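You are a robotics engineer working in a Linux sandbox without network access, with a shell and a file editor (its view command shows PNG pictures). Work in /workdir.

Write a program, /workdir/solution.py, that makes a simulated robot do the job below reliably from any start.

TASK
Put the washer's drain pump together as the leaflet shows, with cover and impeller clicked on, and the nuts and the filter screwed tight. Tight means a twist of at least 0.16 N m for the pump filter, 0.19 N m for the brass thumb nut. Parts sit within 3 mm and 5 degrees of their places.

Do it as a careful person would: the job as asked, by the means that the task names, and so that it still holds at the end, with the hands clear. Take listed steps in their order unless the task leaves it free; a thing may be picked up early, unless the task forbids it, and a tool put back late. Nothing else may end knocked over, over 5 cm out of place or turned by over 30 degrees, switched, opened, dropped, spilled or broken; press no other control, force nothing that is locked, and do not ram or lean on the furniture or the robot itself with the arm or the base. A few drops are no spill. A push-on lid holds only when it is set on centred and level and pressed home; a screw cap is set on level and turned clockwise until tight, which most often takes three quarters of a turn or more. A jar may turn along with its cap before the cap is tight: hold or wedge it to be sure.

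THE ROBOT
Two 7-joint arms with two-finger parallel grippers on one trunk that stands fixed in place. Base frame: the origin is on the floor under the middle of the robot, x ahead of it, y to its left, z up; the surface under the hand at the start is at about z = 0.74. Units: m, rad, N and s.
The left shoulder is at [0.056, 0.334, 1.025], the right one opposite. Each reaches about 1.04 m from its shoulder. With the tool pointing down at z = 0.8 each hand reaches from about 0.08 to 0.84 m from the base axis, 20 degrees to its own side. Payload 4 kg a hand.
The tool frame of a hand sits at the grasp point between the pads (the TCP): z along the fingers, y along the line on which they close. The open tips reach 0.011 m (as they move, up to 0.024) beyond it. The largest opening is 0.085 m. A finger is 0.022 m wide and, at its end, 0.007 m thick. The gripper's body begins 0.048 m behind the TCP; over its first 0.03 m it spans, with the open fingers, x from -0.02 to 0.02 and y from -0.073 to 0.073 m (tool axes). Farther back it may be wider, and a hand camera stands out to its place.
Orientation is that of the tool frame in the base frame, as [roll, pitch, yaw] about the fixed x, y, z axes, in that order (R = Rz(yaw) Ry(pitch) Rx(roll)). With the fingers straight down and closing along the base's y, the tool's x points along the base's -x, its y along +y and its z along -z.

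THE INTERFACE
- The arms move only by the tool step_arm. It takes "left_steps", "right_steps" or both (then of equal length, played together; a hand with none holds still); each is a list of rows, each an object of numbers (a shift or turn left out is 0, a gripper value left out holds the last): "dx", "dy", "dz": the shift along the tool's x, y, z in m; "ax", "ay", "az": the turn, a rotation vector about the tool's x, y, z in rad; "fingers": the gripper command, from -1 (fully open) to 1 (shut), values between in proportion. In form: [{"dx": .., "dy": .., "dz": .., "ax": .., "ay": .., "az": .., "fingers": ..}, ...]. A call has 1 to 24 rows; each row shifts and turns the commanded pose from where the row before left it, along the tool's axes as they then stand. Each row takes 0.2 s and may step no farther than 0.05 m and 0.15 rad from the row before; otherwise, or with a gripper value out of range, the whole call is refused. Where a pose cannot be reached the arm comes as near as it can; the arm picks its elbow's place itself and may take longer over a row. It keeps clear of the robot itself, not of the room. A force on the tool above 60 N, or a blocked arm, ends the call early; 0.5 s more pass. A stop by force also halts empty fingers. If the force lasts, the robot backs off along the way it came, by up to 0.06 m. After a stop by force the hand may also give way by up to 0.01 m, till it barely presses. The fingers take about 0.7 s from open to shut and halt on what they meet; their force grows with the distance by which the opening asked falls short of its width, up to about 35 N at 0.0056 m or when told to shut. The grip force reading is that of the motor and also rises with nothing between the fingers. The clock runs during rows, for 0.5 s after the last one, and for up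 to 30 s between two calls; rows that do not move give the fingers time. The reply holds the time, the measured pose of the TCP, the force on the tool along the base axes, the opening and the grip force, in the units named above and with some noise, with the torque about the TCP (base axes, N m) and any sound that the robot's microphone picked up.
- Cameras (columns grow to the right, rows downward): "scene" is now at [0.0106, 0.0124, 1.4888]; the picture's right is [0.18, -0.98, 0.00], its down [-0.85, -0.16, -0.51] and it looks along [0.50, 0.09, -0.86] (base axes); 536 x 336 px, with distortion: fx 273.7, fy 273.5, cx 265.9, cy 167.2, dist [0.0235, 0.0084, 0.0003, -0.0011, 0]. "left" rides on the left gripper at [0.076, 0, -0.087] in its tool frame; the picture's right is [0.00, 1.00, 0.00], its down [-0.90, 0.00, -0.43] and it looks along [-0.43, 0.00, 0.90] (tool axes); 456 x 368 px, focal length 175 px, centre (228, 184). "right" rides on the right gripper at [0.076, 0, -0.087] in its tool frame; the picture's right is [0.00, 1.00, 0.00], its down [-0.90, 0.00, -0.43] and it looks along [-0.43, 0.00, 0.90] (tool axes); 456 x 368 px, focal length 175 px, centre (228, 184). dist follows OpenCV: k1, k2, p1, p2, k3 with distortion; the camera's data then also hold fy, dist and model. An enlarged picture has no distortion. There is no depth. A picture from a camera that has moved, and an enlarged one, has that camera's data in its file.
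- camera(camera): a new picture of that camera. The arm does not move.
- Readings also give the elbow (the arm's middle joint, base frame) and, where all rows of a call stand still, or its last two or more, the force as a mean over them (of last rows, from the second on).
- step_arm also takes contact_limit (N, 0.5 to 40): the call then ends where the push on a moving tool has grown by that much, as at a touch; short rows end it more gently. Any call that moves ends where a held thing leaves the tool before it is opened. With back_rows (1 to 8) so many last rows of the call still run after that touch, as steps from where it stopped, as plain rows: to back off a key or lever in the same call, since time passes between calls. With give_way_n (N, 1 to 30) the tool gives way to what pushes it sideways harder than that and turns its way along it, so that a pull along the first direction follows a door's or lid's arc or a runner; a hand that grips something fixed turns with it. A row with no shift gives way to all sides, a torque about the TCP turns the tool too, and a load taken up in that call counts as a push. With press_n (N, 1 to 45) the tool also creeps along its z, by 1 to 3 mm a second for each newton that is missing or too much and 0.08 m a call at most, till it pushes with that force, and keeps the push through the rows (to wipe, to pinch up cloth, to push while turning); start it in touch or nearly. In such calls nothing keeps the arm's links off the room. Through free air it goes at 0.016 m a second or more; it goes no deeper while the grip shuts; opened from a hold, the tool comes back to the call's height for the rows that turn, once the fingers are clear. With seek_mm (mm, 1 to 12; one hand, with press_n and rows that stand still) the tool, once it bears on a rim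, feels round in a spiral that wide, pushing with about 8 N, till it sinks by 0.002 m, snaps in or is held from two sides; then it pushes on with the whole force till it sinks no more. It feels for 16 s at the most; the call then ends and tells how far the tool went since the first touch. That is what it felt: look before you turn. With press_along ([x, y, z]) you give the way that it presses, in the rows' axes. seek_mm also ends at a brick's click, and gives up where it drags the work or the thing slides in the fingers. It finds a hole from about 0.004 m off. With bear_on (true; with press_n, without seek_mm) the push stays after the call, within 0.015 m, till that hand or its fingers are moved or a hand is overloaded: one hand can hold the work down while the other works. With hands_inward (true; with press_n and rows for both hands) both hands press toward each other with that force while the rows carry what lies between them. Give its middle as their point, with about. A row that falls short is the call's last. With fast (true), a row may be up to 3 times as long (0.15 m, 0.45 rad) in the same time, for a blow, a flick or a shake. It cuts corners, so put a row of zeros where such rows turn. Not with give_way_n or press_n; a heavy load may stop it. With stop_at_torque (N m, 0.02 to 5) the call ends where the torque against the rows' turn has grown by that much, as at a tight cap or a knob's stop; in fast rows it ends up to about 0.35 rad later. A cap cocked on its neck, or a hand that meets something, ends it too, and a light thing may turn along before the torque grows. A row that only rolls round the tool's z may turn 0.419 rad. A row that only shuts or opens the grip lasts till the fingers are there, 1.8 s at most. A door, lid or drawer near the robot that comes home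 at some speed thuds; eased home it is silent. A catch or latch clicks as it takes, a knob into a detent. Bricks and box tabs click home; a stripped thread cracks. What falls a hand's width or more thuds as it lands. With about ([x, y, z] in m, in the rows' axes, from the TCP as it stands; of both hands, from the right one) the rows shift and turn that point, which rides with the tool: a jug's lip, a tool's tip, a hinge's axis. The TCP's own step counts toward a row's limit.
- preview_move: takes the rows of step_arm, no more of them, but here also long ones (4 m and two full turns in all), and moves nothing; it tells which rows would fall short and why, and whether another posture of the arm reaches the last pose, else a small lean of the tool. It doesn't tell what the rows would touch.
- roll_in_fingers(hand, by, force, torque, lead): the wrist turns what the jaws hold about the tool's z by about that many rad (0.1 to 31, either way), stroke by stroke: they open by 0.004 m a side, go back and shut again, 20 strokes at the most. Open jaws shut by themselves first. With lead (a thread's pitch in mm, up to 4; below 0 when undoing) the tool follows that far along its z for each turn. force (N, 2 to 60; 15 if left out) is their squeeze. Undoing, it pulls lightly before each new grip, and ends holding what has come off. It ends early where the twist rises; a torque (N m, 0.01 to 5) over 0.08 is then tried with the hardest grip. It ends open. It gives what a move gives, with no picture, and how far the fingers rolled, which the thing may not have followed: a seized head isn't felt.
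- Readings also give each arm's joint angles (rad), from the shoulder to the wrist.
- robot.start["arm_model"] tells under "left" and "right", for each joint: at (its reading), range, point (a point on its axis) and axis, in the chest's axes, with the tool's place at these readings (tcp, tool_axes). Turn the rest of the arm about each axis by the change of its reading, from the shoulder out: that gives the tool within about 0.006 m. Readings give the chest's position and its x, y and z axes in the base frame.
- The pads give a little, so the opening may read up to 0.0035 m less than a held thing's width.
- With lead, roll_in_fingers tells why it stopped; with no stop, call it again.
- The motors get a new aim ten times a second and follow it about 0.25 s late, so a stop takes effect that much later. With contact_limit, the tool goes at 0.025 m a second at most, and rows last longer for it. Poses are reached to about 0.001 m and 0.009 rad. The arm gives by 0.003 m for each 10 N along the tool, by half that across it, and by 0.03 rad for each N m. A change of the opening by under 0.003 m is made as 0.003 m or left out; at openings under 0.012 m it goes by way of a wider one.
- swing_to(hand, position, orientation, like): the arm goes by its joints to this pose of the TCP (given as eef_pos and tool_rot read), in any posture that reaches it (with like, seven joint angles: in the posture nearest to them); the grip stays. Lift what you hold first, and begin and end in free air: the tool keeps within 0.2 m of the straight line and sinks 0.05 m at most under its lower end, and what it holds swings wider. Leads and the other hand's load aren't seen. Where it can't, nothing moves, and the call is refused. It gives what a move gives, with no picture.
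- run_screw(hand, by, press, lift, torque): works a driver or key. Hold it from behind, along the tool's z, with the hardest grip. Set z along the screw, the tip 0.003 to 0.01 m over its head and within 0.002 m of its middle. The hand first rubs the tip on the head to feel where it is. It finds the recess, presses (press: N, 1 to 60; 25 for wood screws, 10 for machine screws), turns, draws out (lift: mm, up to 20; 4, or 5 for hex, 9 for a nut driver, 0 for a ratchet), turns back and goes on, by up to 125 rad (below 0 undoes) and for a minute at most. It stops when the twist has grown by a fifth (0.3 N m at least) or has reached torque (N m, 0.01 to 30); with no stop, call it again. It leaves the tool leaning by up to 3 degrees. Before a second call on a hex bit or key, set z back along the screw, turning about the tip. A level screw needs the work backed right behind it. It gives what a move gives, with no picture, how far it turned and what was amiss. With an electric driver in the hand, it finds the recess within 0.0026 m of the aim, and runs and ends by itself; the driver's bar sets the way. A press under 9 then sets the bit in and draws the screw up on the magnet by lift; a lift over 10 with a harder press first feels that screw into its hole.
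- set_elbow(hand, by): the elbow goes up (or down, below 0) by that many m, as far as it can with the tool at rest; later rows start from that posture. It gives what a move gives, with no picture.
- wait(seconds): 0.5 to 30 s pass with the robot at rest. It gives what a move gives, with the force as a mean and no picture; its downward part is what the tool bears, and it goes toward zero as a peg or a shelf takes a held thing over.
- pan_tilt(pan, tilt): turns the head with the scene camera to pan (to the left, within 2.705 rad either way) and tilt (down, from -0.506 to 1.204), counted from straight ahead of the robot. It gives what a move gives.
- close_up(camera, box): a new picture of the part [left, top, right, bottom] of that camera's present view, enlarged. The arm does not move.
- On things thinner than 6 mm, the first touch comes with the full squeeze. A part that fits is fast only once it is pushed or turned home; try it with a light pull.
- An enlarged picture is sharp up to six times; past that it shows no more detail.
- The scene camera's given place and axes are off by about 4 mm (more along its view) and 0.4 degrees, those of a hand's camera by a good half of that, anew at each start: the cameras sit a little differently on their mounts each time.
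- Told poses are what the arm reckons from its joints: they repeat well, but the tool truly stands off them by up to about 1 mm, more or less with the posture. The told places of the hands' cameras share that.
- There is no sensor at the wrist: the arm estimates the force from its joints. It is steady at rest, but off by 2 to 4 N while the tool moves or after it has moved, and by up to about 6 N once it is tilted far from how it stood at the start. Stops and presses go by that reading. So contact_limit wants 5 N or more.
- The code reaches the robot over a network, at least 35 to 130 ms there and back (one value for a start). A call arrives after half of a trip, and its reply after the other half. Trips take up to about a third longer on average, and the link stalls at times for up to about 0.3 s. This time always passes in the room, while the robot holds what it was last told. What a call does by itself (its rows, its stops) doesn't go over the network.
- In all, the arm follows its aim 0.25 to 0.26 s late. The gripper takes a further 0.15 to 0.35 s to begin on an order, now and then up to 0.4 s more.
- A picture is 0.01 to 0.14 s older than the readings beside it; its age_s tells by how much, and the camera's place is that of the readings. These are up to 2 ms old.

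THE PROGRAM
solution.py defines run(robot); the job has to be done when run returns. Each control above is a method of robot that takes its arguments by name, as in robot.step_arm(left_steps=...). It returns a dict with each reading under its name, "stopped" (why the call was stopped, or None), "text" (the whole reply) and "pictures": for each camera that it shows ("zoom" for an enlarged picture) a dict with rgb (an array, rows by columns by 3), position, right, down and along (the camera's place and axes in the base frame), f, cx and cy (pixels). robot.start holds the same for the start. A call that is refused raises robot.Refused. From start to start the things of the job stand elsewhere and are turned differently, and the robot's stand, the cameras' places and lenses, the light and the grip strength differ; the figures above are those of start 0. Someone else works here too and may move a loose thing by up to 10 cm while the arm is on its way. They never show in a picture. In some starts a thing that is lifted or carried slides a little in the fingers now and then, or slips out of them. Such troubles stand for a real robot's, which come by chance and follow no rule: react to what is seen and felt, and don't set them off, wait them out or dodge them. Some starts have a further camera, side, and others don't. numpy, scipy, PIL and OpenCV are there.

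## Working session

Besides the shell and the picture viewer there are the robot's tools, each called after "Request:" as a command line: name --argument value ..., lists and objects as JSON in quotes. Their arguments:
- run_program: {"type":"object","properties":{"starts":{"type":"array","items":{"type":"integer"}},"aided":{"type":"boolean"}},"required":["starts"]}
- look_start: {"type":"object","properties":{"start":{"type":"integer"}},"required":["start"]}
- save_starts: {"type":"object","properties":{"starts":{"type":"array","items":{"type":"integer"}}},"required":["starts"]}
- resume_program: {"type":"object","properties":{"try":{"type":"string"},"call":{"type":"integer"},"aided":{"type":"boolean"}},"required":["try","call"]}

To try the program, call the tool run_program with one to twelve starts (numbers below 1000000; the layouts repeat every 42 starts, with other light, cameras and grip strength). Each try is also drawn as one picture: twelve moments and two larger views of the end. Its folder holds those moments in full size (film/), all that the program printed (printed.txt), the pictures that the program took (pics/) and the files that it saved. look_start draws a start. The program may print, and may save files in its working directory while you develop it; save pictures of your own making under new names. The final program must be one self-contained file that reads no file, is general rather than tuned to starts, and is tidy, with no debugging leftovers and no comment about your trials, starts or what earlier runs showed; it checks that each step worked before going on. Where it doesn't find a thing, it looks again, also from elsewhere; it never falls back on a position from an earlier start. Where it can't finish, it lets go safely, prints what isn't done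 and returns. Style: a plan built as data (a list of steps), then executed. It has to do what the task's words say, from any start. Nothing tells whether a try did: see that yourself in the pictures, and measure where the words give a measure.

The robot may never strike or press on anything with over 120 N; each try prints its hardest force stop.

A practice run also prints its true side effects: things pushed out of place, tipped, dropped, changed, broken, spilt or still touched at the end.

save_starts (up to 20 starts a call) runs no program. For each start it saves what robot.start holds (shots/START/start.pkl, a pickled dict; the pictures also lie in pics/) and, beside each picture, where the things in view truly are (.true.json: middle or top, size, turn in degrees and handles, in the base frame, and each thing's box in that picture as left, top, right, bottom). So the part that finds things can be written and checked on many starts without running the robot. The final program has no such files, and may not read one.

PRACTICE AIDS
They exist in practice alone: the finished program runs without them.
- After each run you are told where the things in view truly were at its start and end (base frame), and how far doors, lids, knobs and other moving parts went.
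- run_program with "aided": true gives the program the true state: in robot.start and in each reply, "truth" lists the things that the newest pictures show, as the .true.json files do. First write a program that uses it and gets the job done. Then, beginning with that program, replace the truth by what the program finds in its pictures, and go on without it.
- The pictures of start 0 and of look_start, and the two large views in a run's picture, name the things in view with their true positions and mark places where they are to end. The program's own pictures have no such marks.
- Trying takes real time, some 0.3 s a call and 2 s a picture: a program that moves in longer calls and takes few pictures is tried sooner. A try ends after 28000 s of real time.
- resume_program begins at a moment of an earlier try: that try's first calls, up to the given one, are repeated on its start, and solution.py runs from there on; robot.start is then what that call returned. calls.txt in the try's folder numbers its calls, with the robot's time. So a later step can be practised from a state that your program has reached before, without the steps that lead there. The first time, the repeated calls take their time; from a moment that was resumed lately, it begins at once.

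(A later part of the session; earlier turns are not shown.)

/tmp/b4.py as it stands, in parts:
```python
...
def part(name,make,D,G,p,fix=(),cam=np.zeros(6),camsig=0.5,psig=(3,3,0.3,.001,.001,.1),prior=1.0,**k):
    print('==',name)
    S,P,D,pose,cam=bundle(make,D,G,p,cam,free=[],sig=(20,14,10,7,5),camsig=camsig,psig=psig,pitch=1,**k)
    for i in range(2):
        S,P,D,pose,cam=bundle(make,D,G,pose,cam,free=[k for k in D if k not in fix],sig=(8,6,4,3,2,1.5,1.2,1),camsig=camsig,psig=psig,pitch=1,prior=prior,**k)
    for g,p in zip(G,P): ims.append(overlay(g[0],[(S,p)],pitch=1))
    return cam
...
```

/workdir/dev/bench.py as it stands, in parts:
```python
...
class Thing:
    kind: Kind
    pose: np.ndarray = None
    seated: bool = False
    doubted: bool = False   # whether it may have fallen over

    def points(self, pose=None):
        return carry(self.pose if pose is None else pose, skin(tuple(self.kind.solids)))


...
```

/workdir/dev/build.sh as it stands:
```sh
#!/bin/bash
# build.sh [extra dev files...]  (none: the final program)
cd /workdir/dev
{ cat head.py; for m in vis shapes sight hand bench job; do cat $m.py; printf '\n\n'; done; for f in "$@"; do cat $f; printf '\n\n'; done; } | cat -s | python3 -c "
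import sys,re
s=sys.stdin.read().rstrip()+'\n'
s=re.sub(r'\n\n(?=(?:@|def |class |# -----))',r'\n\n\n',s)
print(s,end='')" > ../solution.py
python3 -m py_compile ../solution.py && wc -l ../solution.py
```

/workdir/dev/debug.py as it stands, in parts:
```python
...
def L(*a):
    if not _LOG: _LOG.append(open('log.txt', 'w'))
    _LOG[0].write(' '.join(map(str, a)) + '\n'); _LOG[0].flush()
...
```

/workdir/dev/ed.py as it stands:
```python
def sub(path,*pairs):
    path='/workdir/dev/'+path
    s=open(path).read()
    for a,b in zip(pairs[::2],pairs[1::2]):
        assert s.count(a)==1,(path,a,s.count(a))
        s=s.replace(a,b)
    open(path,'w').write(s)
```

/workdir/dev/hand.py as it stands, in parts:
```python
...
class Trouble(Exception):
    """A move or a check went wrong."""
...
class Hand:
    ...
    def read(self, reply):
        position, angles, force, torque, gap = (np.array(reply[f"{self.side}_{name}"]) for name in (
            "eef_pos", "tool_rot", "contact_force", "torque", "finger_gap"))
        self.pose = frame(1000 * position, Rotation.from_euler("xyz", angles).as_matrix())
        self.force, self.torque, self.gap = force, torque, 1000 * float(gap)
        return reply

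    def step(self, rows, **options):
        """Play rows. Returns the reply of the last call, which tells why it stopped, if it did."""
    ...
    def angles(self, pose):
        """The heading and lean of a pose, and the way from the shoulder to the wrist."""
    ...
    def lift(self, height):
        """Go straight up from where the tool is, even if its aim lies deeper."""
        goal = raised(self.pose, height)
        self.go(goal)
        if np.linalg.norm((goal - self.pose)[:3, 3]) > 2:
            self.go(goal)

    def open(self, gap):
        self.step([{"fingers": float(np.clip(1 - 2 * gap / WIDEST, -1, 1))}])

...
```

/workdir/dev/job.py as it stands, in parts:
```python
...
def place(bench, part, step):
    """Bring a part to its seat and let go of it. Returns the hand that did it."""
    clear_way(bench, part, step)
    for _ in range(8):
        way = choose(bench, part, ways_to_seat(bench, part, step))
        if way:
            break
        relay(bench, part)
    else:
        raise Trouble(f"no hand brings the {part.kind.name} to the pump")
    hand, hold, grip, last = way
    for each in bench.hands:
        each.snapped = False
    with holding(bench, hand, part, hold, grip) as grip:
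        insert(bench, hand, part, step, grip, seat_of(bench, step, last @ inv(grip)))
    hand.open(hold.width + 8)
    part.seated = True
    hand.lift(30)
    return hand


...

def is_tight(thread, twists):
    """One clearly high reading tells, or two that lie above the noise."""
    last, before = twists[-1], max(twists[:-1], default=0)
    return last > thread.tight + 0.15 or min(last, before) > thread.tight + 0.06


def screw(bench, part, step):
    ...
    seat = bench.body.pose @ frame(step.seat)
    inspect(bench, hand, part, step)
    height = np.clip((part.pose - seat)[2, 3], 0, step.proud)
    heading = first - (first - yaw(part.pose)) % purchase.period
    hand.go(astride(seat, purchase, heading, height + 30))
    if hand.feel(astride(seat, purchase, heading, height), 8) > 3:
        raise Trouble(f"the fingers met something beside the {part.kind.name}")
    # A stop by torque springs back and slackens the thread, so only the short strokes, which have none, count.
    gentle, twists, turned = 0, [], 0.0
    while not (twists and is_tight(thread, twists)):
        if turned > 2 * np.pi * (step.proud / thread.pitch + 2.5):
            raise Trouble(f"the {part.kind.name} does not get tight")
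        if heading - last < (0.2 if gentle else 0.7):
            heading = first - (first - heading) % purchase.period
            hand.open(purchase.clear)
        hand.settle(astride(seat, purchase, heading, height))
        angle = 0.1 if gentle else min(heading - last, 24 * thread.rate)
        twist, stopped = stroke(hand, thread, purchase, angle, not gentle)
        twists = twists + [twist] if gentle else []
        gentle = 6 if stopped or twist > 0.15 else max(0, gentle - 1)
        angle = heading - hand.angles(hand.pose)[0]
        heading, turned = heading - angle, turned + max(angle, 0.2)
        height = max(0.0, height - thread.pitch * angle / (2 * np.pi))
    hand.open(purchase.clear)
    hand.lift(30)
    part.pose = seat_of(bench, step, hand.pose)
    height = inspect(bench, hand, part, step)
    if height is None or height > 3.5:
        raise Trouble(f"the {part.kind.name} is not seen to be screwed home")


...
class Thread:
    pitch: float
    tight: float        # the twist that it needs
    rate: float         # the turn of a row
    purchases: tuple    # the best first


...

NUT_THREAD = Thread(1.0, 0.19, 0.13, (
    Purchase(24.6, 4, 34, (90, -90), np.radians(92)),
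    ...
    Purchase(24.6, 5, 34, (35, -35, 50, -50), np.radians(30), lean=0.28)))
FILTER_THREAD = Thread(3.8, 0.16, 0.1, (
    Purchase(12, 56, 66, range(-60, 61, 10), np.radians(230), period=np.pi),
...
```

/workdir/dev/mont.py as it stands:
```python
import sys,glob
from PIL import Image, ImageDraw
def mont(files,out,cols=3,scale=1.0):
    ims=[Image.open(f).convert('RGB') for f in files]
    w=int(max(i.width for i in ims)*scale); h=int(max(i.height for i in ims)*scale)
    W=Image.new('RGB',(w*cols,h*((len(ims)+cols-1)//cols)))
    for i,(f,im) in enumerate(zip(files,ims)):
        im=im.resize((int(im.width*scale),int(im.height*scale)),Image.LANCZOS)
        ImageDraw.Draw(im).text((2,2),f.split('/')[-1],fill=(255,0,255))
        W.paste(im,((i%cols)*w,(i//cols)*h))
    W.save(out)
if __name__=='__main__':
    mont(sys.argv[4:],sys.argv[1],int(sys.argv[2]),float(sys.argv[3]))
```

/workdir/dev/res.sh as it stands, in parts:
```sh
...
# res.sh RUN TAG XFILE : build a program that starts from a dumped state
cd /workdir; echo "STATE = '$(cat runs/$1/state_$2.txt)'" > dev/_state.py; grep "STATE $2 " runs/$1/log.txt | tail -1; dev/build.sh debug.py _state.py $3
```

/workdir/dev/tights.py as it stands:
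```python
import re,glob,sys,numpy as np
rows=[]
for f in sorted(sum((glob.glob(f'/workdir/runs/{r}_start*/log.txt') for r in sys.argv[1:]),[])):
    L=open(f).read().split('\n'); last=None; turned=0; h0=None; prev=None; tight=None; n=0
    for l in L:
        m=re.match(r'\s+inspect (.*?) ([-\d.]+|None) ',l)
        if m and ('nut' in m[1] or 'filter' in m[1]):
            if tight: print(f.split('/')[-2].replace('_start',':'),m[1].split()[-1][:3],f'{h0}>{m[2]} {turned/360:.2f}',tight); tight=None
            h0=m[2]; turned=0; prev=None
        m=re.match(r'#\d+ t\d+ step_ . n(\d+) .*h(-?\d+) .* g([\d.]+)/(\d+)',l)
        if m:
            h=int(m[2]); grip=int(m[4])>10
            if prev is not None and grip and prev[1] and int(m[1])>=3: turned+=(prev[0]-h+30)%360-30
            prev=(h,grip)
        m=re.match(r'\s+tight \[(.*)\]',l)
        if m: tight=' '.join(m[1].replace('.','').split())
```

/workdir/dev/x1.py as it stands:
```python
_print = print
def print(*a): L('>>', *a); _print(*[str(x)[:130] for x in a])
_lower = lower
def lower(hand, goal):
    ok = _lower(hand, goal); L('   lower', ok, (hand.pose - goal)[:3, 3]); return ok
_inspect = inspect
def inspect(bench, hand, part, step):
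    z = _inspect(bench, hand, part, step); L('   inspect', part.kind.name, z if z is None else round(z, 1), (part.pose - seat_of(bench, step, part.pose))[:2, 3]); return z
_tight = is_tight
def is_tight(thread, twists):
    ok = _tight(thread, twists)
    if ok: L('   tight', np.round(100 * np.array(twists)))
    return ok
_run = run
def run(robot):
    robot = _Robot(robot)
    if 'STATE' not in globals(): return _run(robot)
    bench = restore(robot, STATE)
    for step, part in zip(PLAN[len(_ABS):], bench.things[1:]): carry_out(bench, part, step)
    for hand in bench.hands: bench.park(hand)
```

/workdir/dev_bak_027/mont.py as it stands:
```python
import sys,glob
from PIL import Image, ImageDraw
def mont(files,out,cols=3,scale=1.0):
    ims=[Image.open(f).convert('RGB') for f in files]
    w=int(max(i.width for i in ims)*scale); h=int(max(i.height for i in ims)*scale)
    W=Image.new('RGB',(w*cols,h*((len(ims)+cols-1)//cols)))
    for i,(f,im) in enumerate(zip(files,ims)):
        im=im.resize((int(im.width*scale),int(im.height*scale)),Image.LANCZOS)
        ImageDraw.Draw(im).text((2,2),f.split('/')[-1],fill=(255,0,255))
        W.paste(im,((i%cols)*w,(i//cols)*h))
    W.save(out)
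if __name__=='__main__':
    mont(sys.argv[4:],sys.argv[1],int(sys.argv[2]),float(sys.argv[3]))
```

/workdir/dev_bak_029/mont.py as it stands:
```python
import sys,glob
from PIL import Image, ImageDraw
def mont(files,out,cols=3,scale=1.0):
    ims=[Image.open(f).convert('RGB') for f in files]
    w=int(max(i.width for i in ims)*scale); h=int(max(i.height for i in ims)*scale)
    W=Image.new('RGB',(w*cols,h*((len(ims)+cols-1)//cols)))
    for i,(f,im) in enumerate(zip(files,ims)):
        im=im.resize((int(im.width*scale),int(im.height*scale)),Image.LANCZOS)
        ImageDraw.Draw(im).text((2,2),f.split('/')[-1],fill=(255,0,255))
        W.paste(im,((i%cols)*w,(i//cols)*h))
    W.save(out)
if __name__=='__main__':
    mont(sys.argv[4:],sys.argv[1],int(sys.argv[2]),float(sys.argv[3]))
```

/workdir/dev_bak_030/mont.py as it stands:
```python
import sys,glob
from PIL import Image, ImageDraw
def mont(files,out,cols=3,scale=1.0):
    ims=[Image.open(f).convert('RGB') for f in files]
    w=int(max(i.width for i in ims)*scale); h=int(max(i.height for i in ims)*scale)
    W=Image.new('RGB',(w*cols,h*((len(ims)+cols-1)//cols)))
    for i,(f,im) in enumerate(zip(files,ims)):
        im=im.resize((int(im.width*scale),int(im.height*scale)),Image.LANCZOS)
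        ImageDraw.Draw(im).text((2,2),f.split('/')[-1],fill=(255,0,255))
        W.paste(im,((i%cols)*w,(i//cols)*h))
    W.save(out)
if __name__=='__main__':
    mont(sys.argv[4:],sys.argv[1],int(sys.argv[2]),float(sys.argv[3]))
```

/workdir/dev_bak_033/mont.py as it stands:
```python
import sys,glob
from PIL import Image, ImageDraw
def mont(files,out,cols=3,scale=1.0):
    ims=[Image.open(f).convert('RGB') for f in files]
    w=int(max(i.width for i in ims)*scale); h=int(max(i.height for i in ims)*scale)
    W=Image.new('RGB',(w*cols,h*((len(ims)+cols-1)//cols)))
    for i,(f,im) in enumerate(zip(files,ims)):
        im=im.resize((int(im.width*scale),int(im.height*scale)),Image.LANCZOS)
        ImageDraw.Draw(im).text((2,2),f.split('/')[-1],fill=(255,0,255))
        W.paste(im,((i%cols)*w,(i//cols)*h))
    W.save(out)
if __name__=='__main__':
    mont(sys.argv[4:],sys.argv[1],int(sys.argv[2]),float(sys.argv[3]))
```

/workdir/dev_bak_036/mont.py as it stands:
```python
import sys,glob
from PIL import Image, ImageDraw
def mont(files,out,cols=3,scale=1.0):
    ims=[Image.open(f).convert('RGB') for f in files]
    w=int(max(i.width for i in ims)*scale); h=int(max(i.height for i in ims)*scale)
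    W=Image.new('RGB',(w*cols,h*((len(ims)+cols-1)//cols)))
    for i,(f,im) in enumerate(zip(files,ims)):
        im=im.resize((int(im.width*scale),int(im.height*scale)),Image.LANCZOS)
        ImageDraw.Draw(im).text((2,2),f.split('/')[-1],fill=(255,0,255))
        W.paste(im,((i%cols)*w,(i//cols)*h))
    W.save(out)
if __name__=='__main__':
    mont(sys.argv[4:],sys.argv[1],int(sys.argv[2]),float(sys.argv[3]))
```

```bash
cd /workdir/dev; cat > /tmp/e.py <<'EOF'
exec(open('/workdir/dev/ed.py').read())
sub('job.py', '''def is_tight(thread, twists):
    """One clearly high reading tells, or two that lie above the noise."""
    last, before = twists[-1], max(twists[:-1], default=0)
    return last > thread.tight + 0.15 or min(last, before) > thread.tight + 0.06
''', '''def is_tight(thread, twists, turns):
    """Whether the latest twists add up to more than noise, and to far more while there should be thread left."""
    evidence = np.cumsum(np.subtract(twists[::-1], 0.1)).max(initial=0)
    return evidence > (0.6 if turns > thread.turns - 0.1 else 2.0) and max(twists) > thread.tight + 0.06
''', '''    gentle, twists, turned = 0, [], 0.0
    while not (twists and is_tight(thread, twists)):
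        if turned > 2 * np.pi * (step.proud / thread.pitch + 2.5):
            raise Trouble(f"the {part.kind.name} does not get tight")
''', '''    gentle, twists, effort = 0, [], 0.0
    while not is_tight(thread, twists, part.turns):
        if effort > thread.turns + 3:
            raise Trouble(f"the {part.kind.name} does not get tight")
''', '''        angle = 0.1 if gentle else''', '''        angle = thread.nudge if gentle else''',
'''        angle = heading - hand.angles(hand.pose)[0]
        heading, turned = heading - angle, turned + max(angle, 0.2)
        height = max(0.0, height - thread.pitch * angle / (2 * np.pi))
''', '''        made = (heading - hand.angles(hand.pose)[0]) / (2 * np.pi)
        heading, height = heading - 2 * np.pi * made, max(0.0, height - thread.pitch * made)
        part.turns, effort = part.turns + made, effort + max(made, 0.02)
''', '''    tight: float        # the twist that it needs
    rate: float         # the turn of a row
''', '''    turns: float        # that it takes to run home
    tight: float        # the twist that it needs
    rate: float         # the turn of a row
    nudge: float        # the turn of a short stroke
''', "Thread(1.0, 0.19, 0.13, (", "Thread(1.0, 6, 0.19, 0.13, 0.1, (", "Thread(3.8, 0.16, 0.1, (", "Thread(3.8, 2, 0.16, 0.1, 0.07, (",
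'''    part.seated = True
    hand.lift(30)
''', '''    part.seated, part.turns = True, 0.0
    hand.lift(30)
''')
sub('bench.py', '''    doubted: bool = False   # whether it may have fallen over
''', '''    doubted: bool = False   # whether it may have fallen over
    turns: float = 0.0      # by which it has been screwed on
''')
sub('debug.py', '''def is_tight(thread, twists):
    ok = _tight(thread, twists)
    if ok: L('   tight', np.round(100 * np.array(twists)))''', '''def is_tight(thread, twists, turns):
    ok = _tight(thread, twists, turns)
    if ok: L('   tight', np.round(100 * np.array(twists)), f'{turns:.2f}')''')
sub('tights.py', r'''m=re.match(r'\s+tight \[(.*)\]',l)''', r'''m=re.match(r'\s+tight \[(.*)\](.*)',l)''', "tight=' '.join(m[1].replace('.','').split())", "tight=' '.join(m[1].replace('.','').split())+' /'+m[2].strip()")
EOF
python3 /tmp/e.py; grep -n "turns" job.py | head -30
```

```text
13:        angles = np.radians(hold.turns) if hold.turns else level + np.radians(range(0, 360, 15))
86:    """Look at a part from close by and grip it. Returns the tool's pose in the part's frame."""
189:    """Push a part out from where no hand can take it. Returns the hand that did it."""
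281:    """Look at the pump and the held part. Returns the grip and the seat as they are seen."""
329:    """Bring a part to its seat and let go of it. Returns the hand that did it."""
344:    part.seated, part.turns = True, 0.0
350:    """Look for a part on the pump. Returns how far above its seat it is, or None if it is not seen."""
354:    angles = turns(0 if step.keyed else kind.folds, 0.1)
435:    """The pose of the tool that turns a part at that height over its seat."""
441:    """The hand that turns a part most easily, its purchase, and its heading in the middle of a stroke."""
457:    """Grip, turn clockwise and let go. Returns the twist at the end of the turn, and whether it ended early."""
469:def is_tight(thread, twists, turns):
472:    return evidence > (0.6 if turns > thread.turns - 0.1 else 2.0) and max(twists) > thread.tight + 0.06
492:    while not is_tight(thread, twists, part.turns):
493:        if effort > thread.turns + 3:
505:        part.turns, effort = part.turns + made, effort + max(made, 0.02)
534:    turns: float        # that it takes to run homeTraceback (most recent call last):
  File "/tmp/e.py", line 41, in <module>
    sub('debug.py', '''def is_tight(thread, twists):
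    ~~~^^^^^^^^^^^^^^^^^^^^^^^^^^^^^^^^^^^^^^^^^^^^^
        ok = _tight(thread, twists)
        ^^^^^^^^^^^^^^^^^^^^^^^^^^^
        if ok: L('   tight', np.round(100 * np.array(twists)))''', '''def is_tight(thread, twists, turns):
        ^^^^^^^^^^^^^^^^^^^^^^^^^^^^^^^^^^^^^^^^^^^^^^^^^^^^^^^^^^^^^^^^^^^^^^^^^^^^^^^^^^^^^^^^^^^^^^^^^^
        ok = _tight(thread, twists, turns)
        ^^^^^^^^^^^^^^^^^^^^^^^^^^^^^^^^^^
        if ok: L('   tight', np.round(100 * np.array(twists)), f'{turns:.2f}')''')
        ^^^^^^^^^^^^^^^^^^^^^^^^^^^^^^^^^^^^^^^^^^^^^^^^^^^^^^^^^^^^^^^^^^^^^^^^^^
  File "<string>", line 5, in sub
AssertionError: ('/workdir/dev/debug.py', "def is_tight(thread, twists):\n    ok = _tight(thread, twists)\n    if ok: L('   tight', np.round(100 * np.array(twists)))", 0)
```

```bash
cd /workdir/dev; cat > /tmp/e.py <<'EOF'
exec(open('/workdir/dev/ed.py').read())
sub('job.py', "def is_tight(thread, twists, turns):", "def is_tight(thread, twists, turned):", "(0.6 if turns > thread.turns", "(0.6 if turned > thread.turns",
    "part.seated, part.turns = True", "part.seated, part.turned = True", "twists, part.turns):", "twists, part.turned):", "part.turns, effort = part.turns + made", "part.turned, effort = part.turned + made")
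sub('bench.py', "    turns: float = 0.0      # by which it has been screwed on", "    turned: float = 0.0     # by how many turns it has been screwed on")
sub('x1.py', '''def is_tight(thread, twists):
    ok = _tight(thread, twists)
    if ok: L('   tight', np.round(100 * np.array(twists)))''', '''def is_tight(thread, twists, turns):
    ok = _tight(thread, twists, turns)
    if ok: L('   tight', np.round(100 * np.array(twists)), f'{turns:.2f}')''')
sub('tights.py', r'''m=re.match(r'\s+tight \[(.*)\]',l)''', r'''m=re.match(r'\s+tight \[(.*)\](.*)',l)''', "tight=' '.join(m[1].replace('.','').split())", "tight=' '.join(m[1].replace('.','').split())+' /'+m[2].strip()")
EOF
python3 /tmp/e.py; ./build.sh debug.py x1.py; sed -n 468,516p job.py
```

```text
1784 ../solution.py

def is_tight(thread, twists, turned):
    """Whether the latest twists add up to more than noise, and to far more while there should be thread left."""
    evidence = np.cumsum(np.subtract(twists[::-1], 0.1)).max(initial=0)
    return evidence > (0.6 if turned > thread.turns - 0.1 else 2.0) and max(twists) > thread.tight + 0.06


def screw(bench, part, step):
    """Run a part down in long strokes and tighten it in short ones."""
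    thread, seat = step.thread, bench.body.pose @ frame(step.seat)
    hand, purchase, middle = best_arc(bench, part, step)
    first, last = middle + purchase.sweep / 2, middle - purchase.sweep / 2
    hand.open(purchase.clear)
    bench.travel(hand, astride(seat, purchase, middle, (part.pose - seat)[2, 3] + 30))
    sight_pump(bench, hand)
    seat = bench.body.pose @ frame(step.seat)
    inspect(bench, hand, part, step)
    height = np.clip((part.pose - seat)[2, 3], 0, step.proud)
    heading = first - (first - yaw(part.pose)) % purchase.period
    hand.go(astride(seat, purchase, heading, height + 30))
    if hand.feel(astride(seat, purchase, heading, height), 8) > 3:
        raise Trouble(f"the fingers met something beside the {part.kind.name}")
    # A stop by torque springs back and slackens the thread, so only the short strokes, which have none, count.
    gentle, twists, effort = 0, [], 0.0
    while not is_tight(thread, twists, part.turned):
        if effort > thread.turns + 3:
            raise Trouble(f"the {part.kind.name} does not get tight")
        if heading - last < (0.2 if gentle else 0.7):
            heading = first - (first - heading) % purchase.period
            hand.open(purchase.clear)
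        hand.settle(astride(seat, purchase, heading, height))
        angle = thread.nudge if gentle else min(heading - last, 24 * thread.rate)
        twist, stopped = stroke(hand, thread, purchase, angle, not gentle)
        twists = twists + [twist] if gentle else []
        gentle = 6 if stopped or twist > 0.15 else max(0, gentle - 1)
        made = (heading - hand.angles(hand.pose)[0]) / (2 * np.pi)
        heading, height = heading - 2 * np.pi * made, max(0.0, height - thread.pitch * made)
        part.turned, effort = part.turned + made, effort + max(made, 0.02)
    hand.open(purchase.clear)
    hand.lift(30)
    part.pose = seat_of(bench, step, hand.pose)
    height = inspect(bench, hand, part, step)
    if height is None or height > 3.5:
        raise Trouble(f"the {part.kind.name} is not seen to be screwed home")


# ---------------------------------------------------------------- The plan

ATTEMPTS = 12   # at each step
```

Request:
run_program --starts '[63,68,105,110,42,43,44,45,46,47]'

```text
start 63: the program ran to its end; ended at 1341 s after 945 calls; force stops 0; side effects: none; picture: runs/038_start63/film.png
truly, at the start (base frame, m): magnet rotor middle [0.674, 0.388, 0.767], turned -63.0 degrees; shaft guide middle [0.704, 0.076, 0.748], turned -65.0 degrees; seal ring middle [0.45, 0.393, 0.744], turned 76.0 degrees; pump housing middle [0.596, -0.154, 0.776], turned 49.0 degrees; coil cover middle [0.715, 0.189, 0.751], turned 121.0 degrees; impeller middle [0.544, 0.348, 0.748], turned 74.0 degrees; pump filter middle [0.679, -0.008, 0.766], turned -5.0 degrees; brass thumb nut middle [0.552, 0.253, 0.747], turned 73.0 degrees; brass thumb nut middle [0.421, 0.073, 0.747], turned -116.0 degrees
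truly, at the end (base frame, m): magnet rotor middle [0.6, 0.12, 0.795], turned -63.0 degrees; shaft guide middle [0.6, 0.12, 0.802], turned 25.0 degrees; seal ring middle [0.6, 0.121, 0.804], turned 3.0 degrees; pump housing middle [0.601, 0.121, 0.845], turned -90.0 degrees; coil cover middle [0.544, 0.12, 0.777], turned -90.0 degrees; impeller middle [0.6, 0.12, 0.819], turned 16.0 degrees; pump filter middle [0.601, 0.121, 0.87], turned -91.0 degrees; brass thumb nut middle [0.6, 0.187, 0.822], turned 29.0 degrees; brass thumb nut middle [0.6, 0.053, 0.822], turned -172.0 degrees
The pump is put together.

start 68: the program ran to its end; ended at 1248 s after 800 calls; force stops 0; side effects: none; picture: runs/038_start68/film.png
truly, at the start (base frame, m): magnet rotor middle [0.535, 0.444, 0.767], turned 40.0 degrees; shaft guide middle [0.673, 0.257, 0.748], turned -112.0 degrees; seal ring middle [0.645, 0.429, 0.744], turned 25.0 degrees; pump housing middle [0.718, -0.029, 0.776], turned 72.0 degrees; coil cover middle [0.578, 0.312, 0.751], turned -64.0 degrees; impeller middle [0.763, 0.3, 0.748], turned 70.0 degrees; pump filter middle [0.486, -0.199, 0.766], turned 26.0 degrees; brass thumb nut middle [0.607, 0.002, 0.747], turned -40.0 degrees; brass thumb nut middle [0.436, 0.016, 0.747], turned 98.0 degrees
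truly, at the end (base frame, m): magnet rotor middle [0.65, 0.12, 0.795], turned -51.0 degrees; shaft guide middle [0.65, 0.12, 0.802], turned 127.0 degrees; seal ring middle [0.65, 0.12, 0.804], turned -17.0 degrees; pump housing middle [0.65, 0.12, 0.845], turned -90.0 degrees; coil cover middle [0.594, 0.12, 0.777], turned -90.0 degrees; impeller middle [0.65, 0.12, 0.819], turned -16.0 degrees; pump filter middle [0.65, 0.12, 0.87], turned -163.0 degrees; brass thumb nut middle [0.65, 0.187, 0.822], turned 7.0 degrees; brass thumb nut middle [0.65, 0.053, 0.822], turned 30.0 degrees
The pump is put together.

start 105: the program ran to its end; ended at 1164 s after 795 calls; force stops 0; side effects: none; picture: runs/038_start105/film.png
truly, at the start (base frame, m): magnet rotor middle [0.674, 0.388, 0.767], turned -63.0 degrees; shaft guide middle [0.704, 0.076, 0.748], turned -66.0 degrees; seal ring middle [0.45, 0.393, 0.744], turned 76.0 degrees; pump housing middle [0.596, -0.154, 0.776], turned 49.0 degrees; coil cover middle [0.715, 0.189, 0.751], turned 121.0 degrees; impeller middle [0.544, 0.347, 0.748], turned 74.0 degrees; pump filter middle [0.679, -0.008, 0.766], turned -5.0 degrees; brass thumb nut middle [0.552, 0.252, 0.747], turned 73.0 degrees; brass thumb nut middle [0.421, 0.073, 0.747], turned -116.0 degrees
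truly, at the end (base frame, m): magnet rotor middle [0.6, 0.12, 0.795], turned -169.0 degrees; shaft guide middle [0.6, 0.12, 0.802], turned 40.0 degrees; seal ring middle [0.6, 0.12, 0.804], turned 19.0 degrees; pump housing middle [0.599, 0.12, 0.845], turned -90.0 degrees; coil cover middle [0.544, 0.12, 0.777], turned -90.0 degrees; impeller middle [0.6, 0.12, 0.819], turned 29.0 degrees; pump filter middle [0.599, 0.12, 0.87], turned -91.0 degrees; brass thumb nut middle [0.6, 0.187, 0.822], turned 31.0 degrees; brass thumb nut middle [0.6, 0.053, 0.822], turned -156.0 degrees
The pump is put together.

start 110: the program ran to its end; ended at 1223 s after 808 calls; force stops 0; side effects: none; picture: runs/038_start110/film.png
truly, at the start (base frame, m): magnet rotor middle [0.534, 0.444, 0.767], turned 40.0 degrees; shaft guide middle [0.673, 0.257, 0.748], turned -112.0 degrees; seal ring middle [0.645, 0.429, 0.744], turned 25.0 degrees; pump housing middle [0.718, -0.029, 0.776], turned 72.0 degrees; coil cover middle [0.578, 0.312, 0.751], turned -64.0 degrees; impeller middle [0.763, 0.3, 0.748], turned 70.0 degrees; pump filter middle [0.486, -0.199, 0.766], turned 26.0 degrees; brass thumb nut middle [0.607, 0.002, 0.747], turned -40.0 degrees; brass thumb nut middle [0.436, 0.016, 0.747], turned 98.0 degrees
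truly, at the end (base frame, m): magnet rotor middle [0.65, 0.12, 0.795], turned 24.0 degrees; shaft guide middle [0.65, 0.12, 0.802], turned -82.0 degrees; seal ring middle [0.65, 0.12, 0.804], turned -40.0 degrees; pump housing middle [0.651, 0.119, 0.845], turned -90.0 degrees; coil cover middle [0.594, 0.12, 0.777], turned -90.0 degrees; impeller middle [0.65, 0.12, 0.819], turned -75.0 degrees; pump filter middle [0.651, 0.119, 0.87], turned -179.0 degrees; brass thumb nut middle [0.65, 0.187, 0.822], turned 7.0 degrees; brass thumb nut middle [0.65, 0.053, 0.822], turned 68.0 degrees
Once more, as the left hand was stopped: stopped in row 12 (left hand): the held thing left the tool; the commanded pose is now th
The pump is put together.

start 42: the program ran to its end; ended at 1276 s after 869 calls; force stops 0; side effects: none; picture: runs/038_start42/film.png
truly, at the start (base frame, m): magnet rotor middle [0.456, 0.262, 0.767], turned -42.0 degrees; shaft guide middle [0.395, 0.022, 0.748], turned 156.0 degrees; seal ring middle [0.727, 0.061, 0.744], turned 28.0 degrees; pump housing middle [0.661, -0.126, 0.776], turned -109.0 degrees; coil cover middle [0.415, -0.09, 0.751], turned -98.0 degrees; impeller middle [0.526, 0.276, 0.748], turned -65.0 degrees; pump filter middle [0.34, -0.18, 0.766], turned -39.0 degrees; brass thumb nut middle [0.537, 0.154, 0.747], turned -53.0 degrees; brass thumb nut middle [0.445, 0.081, 0.747], turned -172.0 degrees; drain pump leaflet middle [0.894, -0.051, 0.873], turned -92.0 degrees
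truly, at the end (base frame, m): magnet rotor middle [0.6, 0.02, 0.795], turned -132.0 degrees; shaft guide middle [0.6, 0.02, 0.802], turned 126.0 degrees; seal ring middle [0.6, 0.02, 0.804], turned 69.0 degrees; pump housing middle [0.6, 0.021, 0.845], turned -90.0 degrees; coil cover middle [0.544, 0.02, 0.777], turned -90.0 degrees; impeller middle [0.6, 0.02, 0.819], turned -30.0 degrees; pump filter middle [0.6, 0.021, 0.87], turned 134.0 degrees; brass thumb nut middle [0.6, 0.087, 0.822], turned -97.0 degrees; brass thumb nut middle [0.6, -0.047, 0.822], turned -164.0 degrees
Once more, as the coil cover is not where it was.
The pump is put together.

start 43: the program ran to its end; ended at 1890 s after 1175 calls; force stops 0; side effects: none; picture: runs/038_start43/film.png
truly, at the start (base frame, m): magnet rotor middle [0.403, 0.325, 0.767], turned -40.0 degrees; shaft guide middle [0.483, 0.268, 0.748], turned 151.0 degrees; seal ring middle [0.454, 0.184, 0.744], turned 112.0 degrees; pump housing middle [0.682, -0.103, 0.776], turned 91.0 degrees; coil cover middle [0.411, 0.088, 0.751], turned 120.0 degrees; impeller middle [0.628, 0.233, 0.748], turned -118.0 degrees; pump filter middle [0.457, -0.029, 0.766], turned 54.0 degrees; brass thumb nut middle [0.769, -0.24, 0.747], turned -149.0 degrees; brass thumb nut middle [0.484, 0.099, 0.747], turned 97.0 degrees; drain pump leaflet middle [0.866, 0.017, 0.873], turned -90.0 degrees
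truly, at the end (base frame, m): magnet rotor middle [0.6, 0.07, 0.795], turned -163.0 degrees; shaft guide middle [0.6, 0.07, 0.802], turned 92.0 degrees; seal ring middle [0.601, 0.07, 0.804], turned 81.0 degrees; pump housing middle [0.6, 0.069, 0.845], turned -90.0 degrees; coil cover middle [0.544, 0.07, 0.777], turned 90.0 degrees; impeller middle [0.6, 0.07, 0.819], turned 165.0 degrees; pump filter middle [0.6, 0.069, 0.87], turned -164.0 degrees; brass thumb nut middle [0.6, 0.003, 0.822], turned -87.0 degrees; brass thumb nut middle [0.6, 0.137, 0.822], turned 11.0 degrees
Once more, as the left hand was stopped: stopped in row 5 (left hand): the held thing left the tool; the commanded pose is now the
Once more, as the pump housing is not where it was.
Once more, as the right hand was stopped: stopped in row 15 (right hand): the held thing left the tool; the commanded pose is now 
Once more, as the left hand was stopped: stopped in row 7 (left hand): the held thing left the tool; the commanded pose is now the
The pump is put together.

start 44: the program ran to its end; ended at 1257 s after 758 calls; force stops 0; side effects: none; picture: runs/038_start44/film.png
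truly, at the start (base frame, m): magnet rotor middle [0.615, 0.171, 0.767], turned 29.0 degrees; shaft guide middle [0.762, -0.011, 0.748], turned -157.0 degrees; seal ring middle [0.486, 0.102, 0.744], turned -139.0 degrees; pump housing middle [0.559, -0.31, 0.776], turned -109.0 degrees; coil cover middle [0.735, 0.207, 0.751], turned -115.0 degrees; impeller middle [0.775, 0.07, 0.748], turned 33.0 degrees; pump filter middle [0.51, -0.084, 0.766], turned 54.0 degrees; brass thumb nut middle [0.616, 0.123, 0.747], turned -5.0 degrees; brass thumb nut middle [0.73, -0.172, 0.747], turned -158.0 degrees
truly, at the end (base frame, m): magnet rotor middle [0.65, 0.02, 0.795], turned 59.0 degrees; seal ring middle [0.651, 0.02, 0.804], turned 159.0 degrees; pump housing middle [0.65, 0.02, 0.845], turned -90.0 degrees; coil cover middle [0.594, 0.02, 0.777], turned -90.0 degrees; impeller middle [0.65, 0.02, 0.819], turned 75.0 degrees; pump filter middle [0.65, 0.02, 0.87], turned 135.0 degrees; brass thumb nut middle [0.65, 0.087, 0.822], turned 175.0 degrees; brass thumb nut middle [0.65, -0.047, 0.822], turned -149.0 degrees
The pump is put together.

start 45: the program ran to its end; ended at 1086 s after 650 calls; force stops 0; side effects: none; picture: runs/038_start45/film.png
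truly, at the start (base frame, m): magnet rotor middle [0.425, -0.079, 0.767], turned -108.0 degrees; shaft guide middle [0.348, 0.176, 0.748], turned -26.0 degrees; seal ring middle [0.65, 0.253, 0.744], turned 101.0 degrees; pump housing middle [0.643, -0.211, 0.776], turned -83.0 degrees; coil cover middle [0.624, 0.365, 0.751], turned 136.0 degrees; impeller middle [0.713, 0.079, 0.748], turned -163.0 degrees; pump filter middle [0.453, -0.237, 0.766], turned -147.0 degrees; brass thumb nut middle [0.674, -0.01, 0.747], turned 115.0 degrees; brass thumb nut middle [0.434, 0.026, 0.747], turned -147.0 degrees
truly, at the end (base frame, m): magnet rotor middle [0.601, 0.02, 0.795], turned -132.0 degrees; shaft guide middle [0.6, 0.02, 0.802], turned -93.0 degrees; seal ring middle [0.6, 0.02, 0.804], turned 53.0 degrees; pump housing middle [0.6, 0.02, 0.845], turned -90.0 degrees; coil cover middle [0.544, 0.02, 0.777], turned 90.0 degrees; impeller middle [0.601, 0.02, 0.819], turned -48.0 degrees; pump filter middle [0.6, 0.02, 0.87], turned -150.0 degrees; brass thumb nut middle [0.6, 0.087, 0.822], turned 43.0 degrees; brass thumb nut middle [0.6, -0.047, 0.822], turned -129.0 degrees
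The pump is put together.

start 46: the program ran to its end; ended at 1204 s after 784 calls; force stops 0; side effects: none; picture: runs/038_start46/film.png
truly, at the start (base frame, m): magnet rotor middle [0.682, 0.372, 0.767], turned 120.0 degrees; shaft guide middle [0.684, -0.019, 0.748], turned -16.0 degrees; seal ring middle [0.716, 0.259, 0.744], turned 40.0 degrees; pump housing middle [0.641, -0.147, 0.776], turned -96.0 degrees; coil cover middle [0.457, 0.075, 0.751], turned 127.0 degrees; impeller middle [0.501, 0.2, 0.748], turned -134.0 degrees; pump filter middle [0.502, -0.185, 0.766], turned 174.0 degrees; brass thumb nut middle [0.713, 0.141, 0.747], turned 151.0 degrees; brass thumb nut middle [0.56, 0.192, 0.747], turned -150.0 degrees
truly, at the end (base frame, m): magnet rotor middle [0.6, 0.07, 0.795], turned 120.0 degrees; shaft guide middle [0.6, 0.07, 0.802], turned 12.0 degrees; seal ring middle [0.6, 0.069, 0.804], turned 76.0 degrees; pump housing middle [0.601, 0.07, 0.845], turned -90.0 degrees; coil cover middle [0.544, 0.07, 0.777], turned 90.0 degrees; impeller middle [0.6, 0.07, 0.819], turned -165.0 degrees; pump filter middle [0.601, 0.07, 0.87], turned -76.0 degrees; brass thumb nut middle [0.6, 0.137, 0.822], turned 180.0 degrees; brass thumb nut middle [0.6, 0.003, 0.822], turned 94.0 degrees
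Once more, as the impeller is not where it was.
The pump is put together.

start 47: the program ran to its end; ended at 1045 s after 666 calls; force stops 0; side effects: none; picture: runs/038_start47/film.png
truly, at the start (base frame, m): magnet rotor middle [0.478, 0.247, 0.767], turned -156.0 degrees; shaft guide middle [0.546, 0.17, 0.748], turned -32.0 degrees; seal ring middle [0.747, 0.082, 0.744], turned -158.0 degrees; pump housing middle [0.688, -0.18, 0.776], turned -84.0 degrees; coil cover middle [0.672, 0.315, 0.751], turned -99.0 degrees; impeller middle [0.591, 0.384, 0.748], turned 32.0 degrees; pump filter middle [0.459, -0.097, 0.766], turned -126.0 degrees; brass thumb nut middle [0.703, 0.196, 0.747], turned 114.0 degrees; brass thumb nut middle [0.475, 0.187, 0.747], turned -123.0 degrees
truly, at the end (base frame, m): magnet rotor middle [0.651, 0.07, 0.795], turned -156.0 degrees; shaft guide middle [0.65, 0.07, 0.802], turned -4.0 degrees; seal ring middle [0.65, 0.07, 0.804], turned -93.0 degrees; pump housing middle [0.65, 0.071, 0.845], turned -90.0 degrees; coil cover middle [0.594, 0.07, 0.777], turned -90.0 degrees; impeller middle [0.651, 0.07, 0.819], turned 60.0 degrees; pump filter middle [0.65, 0.071, 0.87], turned -164.0 degrees; brass thumb nut middle [0.65, 0.003, 0.822], turned 73.0 degrees; brass thumb nut middle [0.65, 0.137, 0.822], turned 180.0 degrees
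The pump is put together.
```

```bash
cd /workdir; cp -r dev dev_bak_038; python3 dev/tights.py 038 | sort -k2,2 -k4,4n | awk '{printf "%s | ", $0; if (NR%2==0) print ""}'; for r in 038_start44 033_start21; do grep -v "^#" runs/$r/log.txt | sed -n '/STATE done1/,/STATE done3/p' | grep -v "sight_pump\|aim .* true" | cut -c1-150; done
```

```text
038:105 fil 8.6>0.5 2.00 27 22 26 20 38 /2.01 | 038:110 fil 8.0>0.2 2.00 110 /2.01 | 
038:43 fil 8.6>-0.3 2.00 22 28 28 33 /2.00 | 038:44 fil 8.1>0.1 2.00 99 /2.02 | 
038:45 fil 8.4>0.8 2.00 20 27 55 /2.00 | 038:47 fil 7.8>0.0 2.00 21 25 33 21 71 /2.01 | 
038:63 fil 8.1>0.3 2.00 30 68 /2.01 | 038:68 fil 8.5>0.1 2.00 71 /2.01 | 
038:42 fil 7.9>-0.1 2.01 21 35 30 73 /2.01 | 038:46 fil 8.2>0.4 2.01 31 29 88 /2.01 | 
038:46 nut 6.5>1.0 6.04 28 38 31 /6.05 | 038:45 nut 6.5>0.4 6.05 41 33 19 /6.05 | 
038:43 nut 6.5>-0.2 6.07 29 16 18 7 15 24 16 18 /6.08 | 038:46 nut 6.8>0.3 6.08 41 39 36 /6.07 | 
038:110 nut 6.4>1.0 6.09 26 22 12 13 31 27 /6.09 | 038:68 nut 6.7>0.7 6.10 35 27 20 2 21 40 /6.10 | 
038:105 nut 6.5>0.5 6.11 18 33 32 19 /6.10 | 038:42 nut 6.1>0.2 6.11 19 45 16 22 /6.11 | 
038:105 nut 6.1>1.4 6.12 11 22 21 2 13 41 33 /6.13 | 038:110 nut 6.7>0.4 6.12 28 27 32 38 /6.13 | 
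038:63 nut 6.5>2.4 6.12 4 23 14 2 -3 36 24 55 /6.13 | 038:68 nut 5.7>0.3 6.13 24 36 28 7 3 27 /6.17 | 
038:43 nut 7.3>1.1 6.16 25 22 18 -15 25 36 39 /6.16 | 038:42 nut 6.2>0.0 6.21 21 23 28 25 13 10 28 /6.23 | 
038:47 nut 8.2>1.9 6.21 44 24 17 0 21 26 /6.21 | 038:44 nut 6.8>1.6 6.22 36 10 7 17 -5 40 25 /6.22 | 
038:47 nut 5.3>-0.1 6.22 31 10 10 29 29 10 6 21 /6.23 | 038:44 nut 5.9>0.2 6.24 26 17 14 20 5 1 30 38 /6.24 | 
038:45 nut 6.1>0.2 6.25 26 21 27 1 17 36 /6.25 | 038:63 nut 6.5>0.6 6.36 12 24 3 23 46 31 /6.37 | 
STATE done1 after call 77
   choose shaft guide tilt 0 of 0 None 0s
   choose shaft guide tilt 0 of 70 right 17@12 slant 24 -> 24 goal tilt 0 0s
   fit24 guide share 0.76 at [761.4 -11.9   0.1] rot [-0.1 -0.  -0. ] moved [-0.   0.5 -0.2] take [75] 0.1s
   choose shaft guide tilt 0 of 828 left 17@13 slant 0 -> 0 goal tilt 0 0s
   fit25 guide share 0.87 at [450.9   0.9  -0.5] rot [-0.3 -0.  -0.1] moved [ 0.2 -0.7  0.8] take [86] 0.1s
   fit27 guide share 0.84 at [651.2  21.6  89.3] rot [-0.2 -0.3 89.9] moved [0.1 1.  0.1] aim [83, 83, 83, 83, 83] 0.3s
   lower True [ 0.2  0.2 -0.5]
   fit28 guide share 0.60 at [652.4  22.8  59.7] rot [-0.3  0.2 89.9] moved [1.6 1.6 5.8] inspect [55, 52, 46, 57, 59] 0.3s
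   inspect shaft guide 5.8 [1.6 1.6]
STATE done2 after call 110
   choose impeller tilt 0 of 0 None 0s
   choose impeller tilt 0 of 9 left 27@9 slant 24 -> 24 goal tilt 0 0s
   fit29 impeller share 0.97 at [774.8  70.3   0.1] rot [-0. -0. 33.] moved [0.5 0.2 0.1] take [97] 0.1s
   choose impeller tilt 0 of 108 left 27@9 slant 0 -> 0 goal tilt 0 0s
   fit30 impeller share 0.95 at [450.8  -1.4   0. ] rot [-0.1 -0.2  3. ] moved [-0.4  0.5 -0.3] take [95] 0.1s
   fit32 impeller share 0.92 at [652.   23.7  88.7] rot [-0.2  0.1 75.2] moved [ 0.3  1.3 -0.3] aim [92, 91, 91, 92, 92] 0.3s
   fit34 impeller share 0.91 at [650.5  20.8  86.9] rot [ 0.1 -0.3 75.3] moved [ 0.5 -0.1  0.4] aim [91, 91, 91, 91, 92] 0.3s
   lower True [ 0.8  0.1 -0.1]
   fit35 impeller share 0.96 at [651.4  21.2  71.9] rot [-0.  -0.2 75. ] moved [0.6 0.2 0.1] inspect [95, 95, 95, 92, 94] 0.3s
   inspect impeller 1.1 [0.6 0.2]
STATE done3 after call 155
STATE done1 after call 107
   choose shaft guide tilt 0 of 144 left 17@13 slant 0 -> 0 goal tilt 0 0s
   fit19 guide share 0.91 at [702.4  75.2  -0.5] rot [-0. -0. -0.] moved [ 0.3  1.  -1. ] take [90] 0.1s
   fit21 guide share 0.74 at [600.5 119.7  88.7] rot [ -0.   -0.1 105. ] moved [-1.3 -0.6  0.1] aim [74, 75, 74, 75, 74] 0.3s
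   lower True [ 0.8 -0.1 -0.2]
   fit22 guide share 0.65 at [604.1 119.2  59.9] rot [  0.1  -0.  105. ] moved [ 2.  -0.6  6.3] inspect [54, 51, 55, 64, 54] 0.3s
   inspect shaft guide 6.3 [ 2.  -0.6]
STATE done2 after call 124
   choose impeller tilt 0 of 54 left 27@9 slant 0 -> 0 goal tilt 0 0s
   fit23 impeller share 0.95 at [545.8 349.3  -0.1] rot [ 0.  -0.  74.4] moved [ 0.4 -0.2  0.1] take [94] 0.1s
   fit25 impeller share 0.94 at [601.7 119.3  86.9] rot [-0.1 -0.6 30.1] moved [-0.6  0.2 -0.7] aim [94, 94, 93, 94, 93] 0.4s
   lower True [-0.4 -0.3 -0.8]
   fit26 impeller share 0.95 at [602.2 119.   71.4] rot [ 0.  -0.3 29.9] moved [ 0.2 -0.9 -0. ] inspect [95, 94, 97, 91] 0.3s
   inspect impeller 1.0 [ 0.2 -0.9]
STATE done3 after call 149
```

```bash
cd /workdir/runs; grep -h "inspect shaft guide" 03[378]_*/log.txt | awk '{printf "%s ", $4}'; python3 ../dev/mont.py /tmp/m.png 3 0.6 038_start44/fit028_guide.jpg 038_start44/fit035_impeller.jpg $(ls 038_start44/fit*_housing.jpg | tail -1) 033_start21/fit022_guide.jpg 033_start21/fit026_impeller.jpg $(ls 033_start21/fit*_housing.jpg | tail -1)
```

```text
-2.8 6.3 6.4 3.4 -3.7 -3.2 3.2 6.3 6.3 -3.1 6.4 -3.4 6.3 2.6 7.5 3.6 -4.6 4.3 2.8 -2.4 -2.1 -3.0 -4.9 5.7 3.3 -3.2 5.4 5.8 3.8 3.1 3.0 2.9 -2.8 
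```

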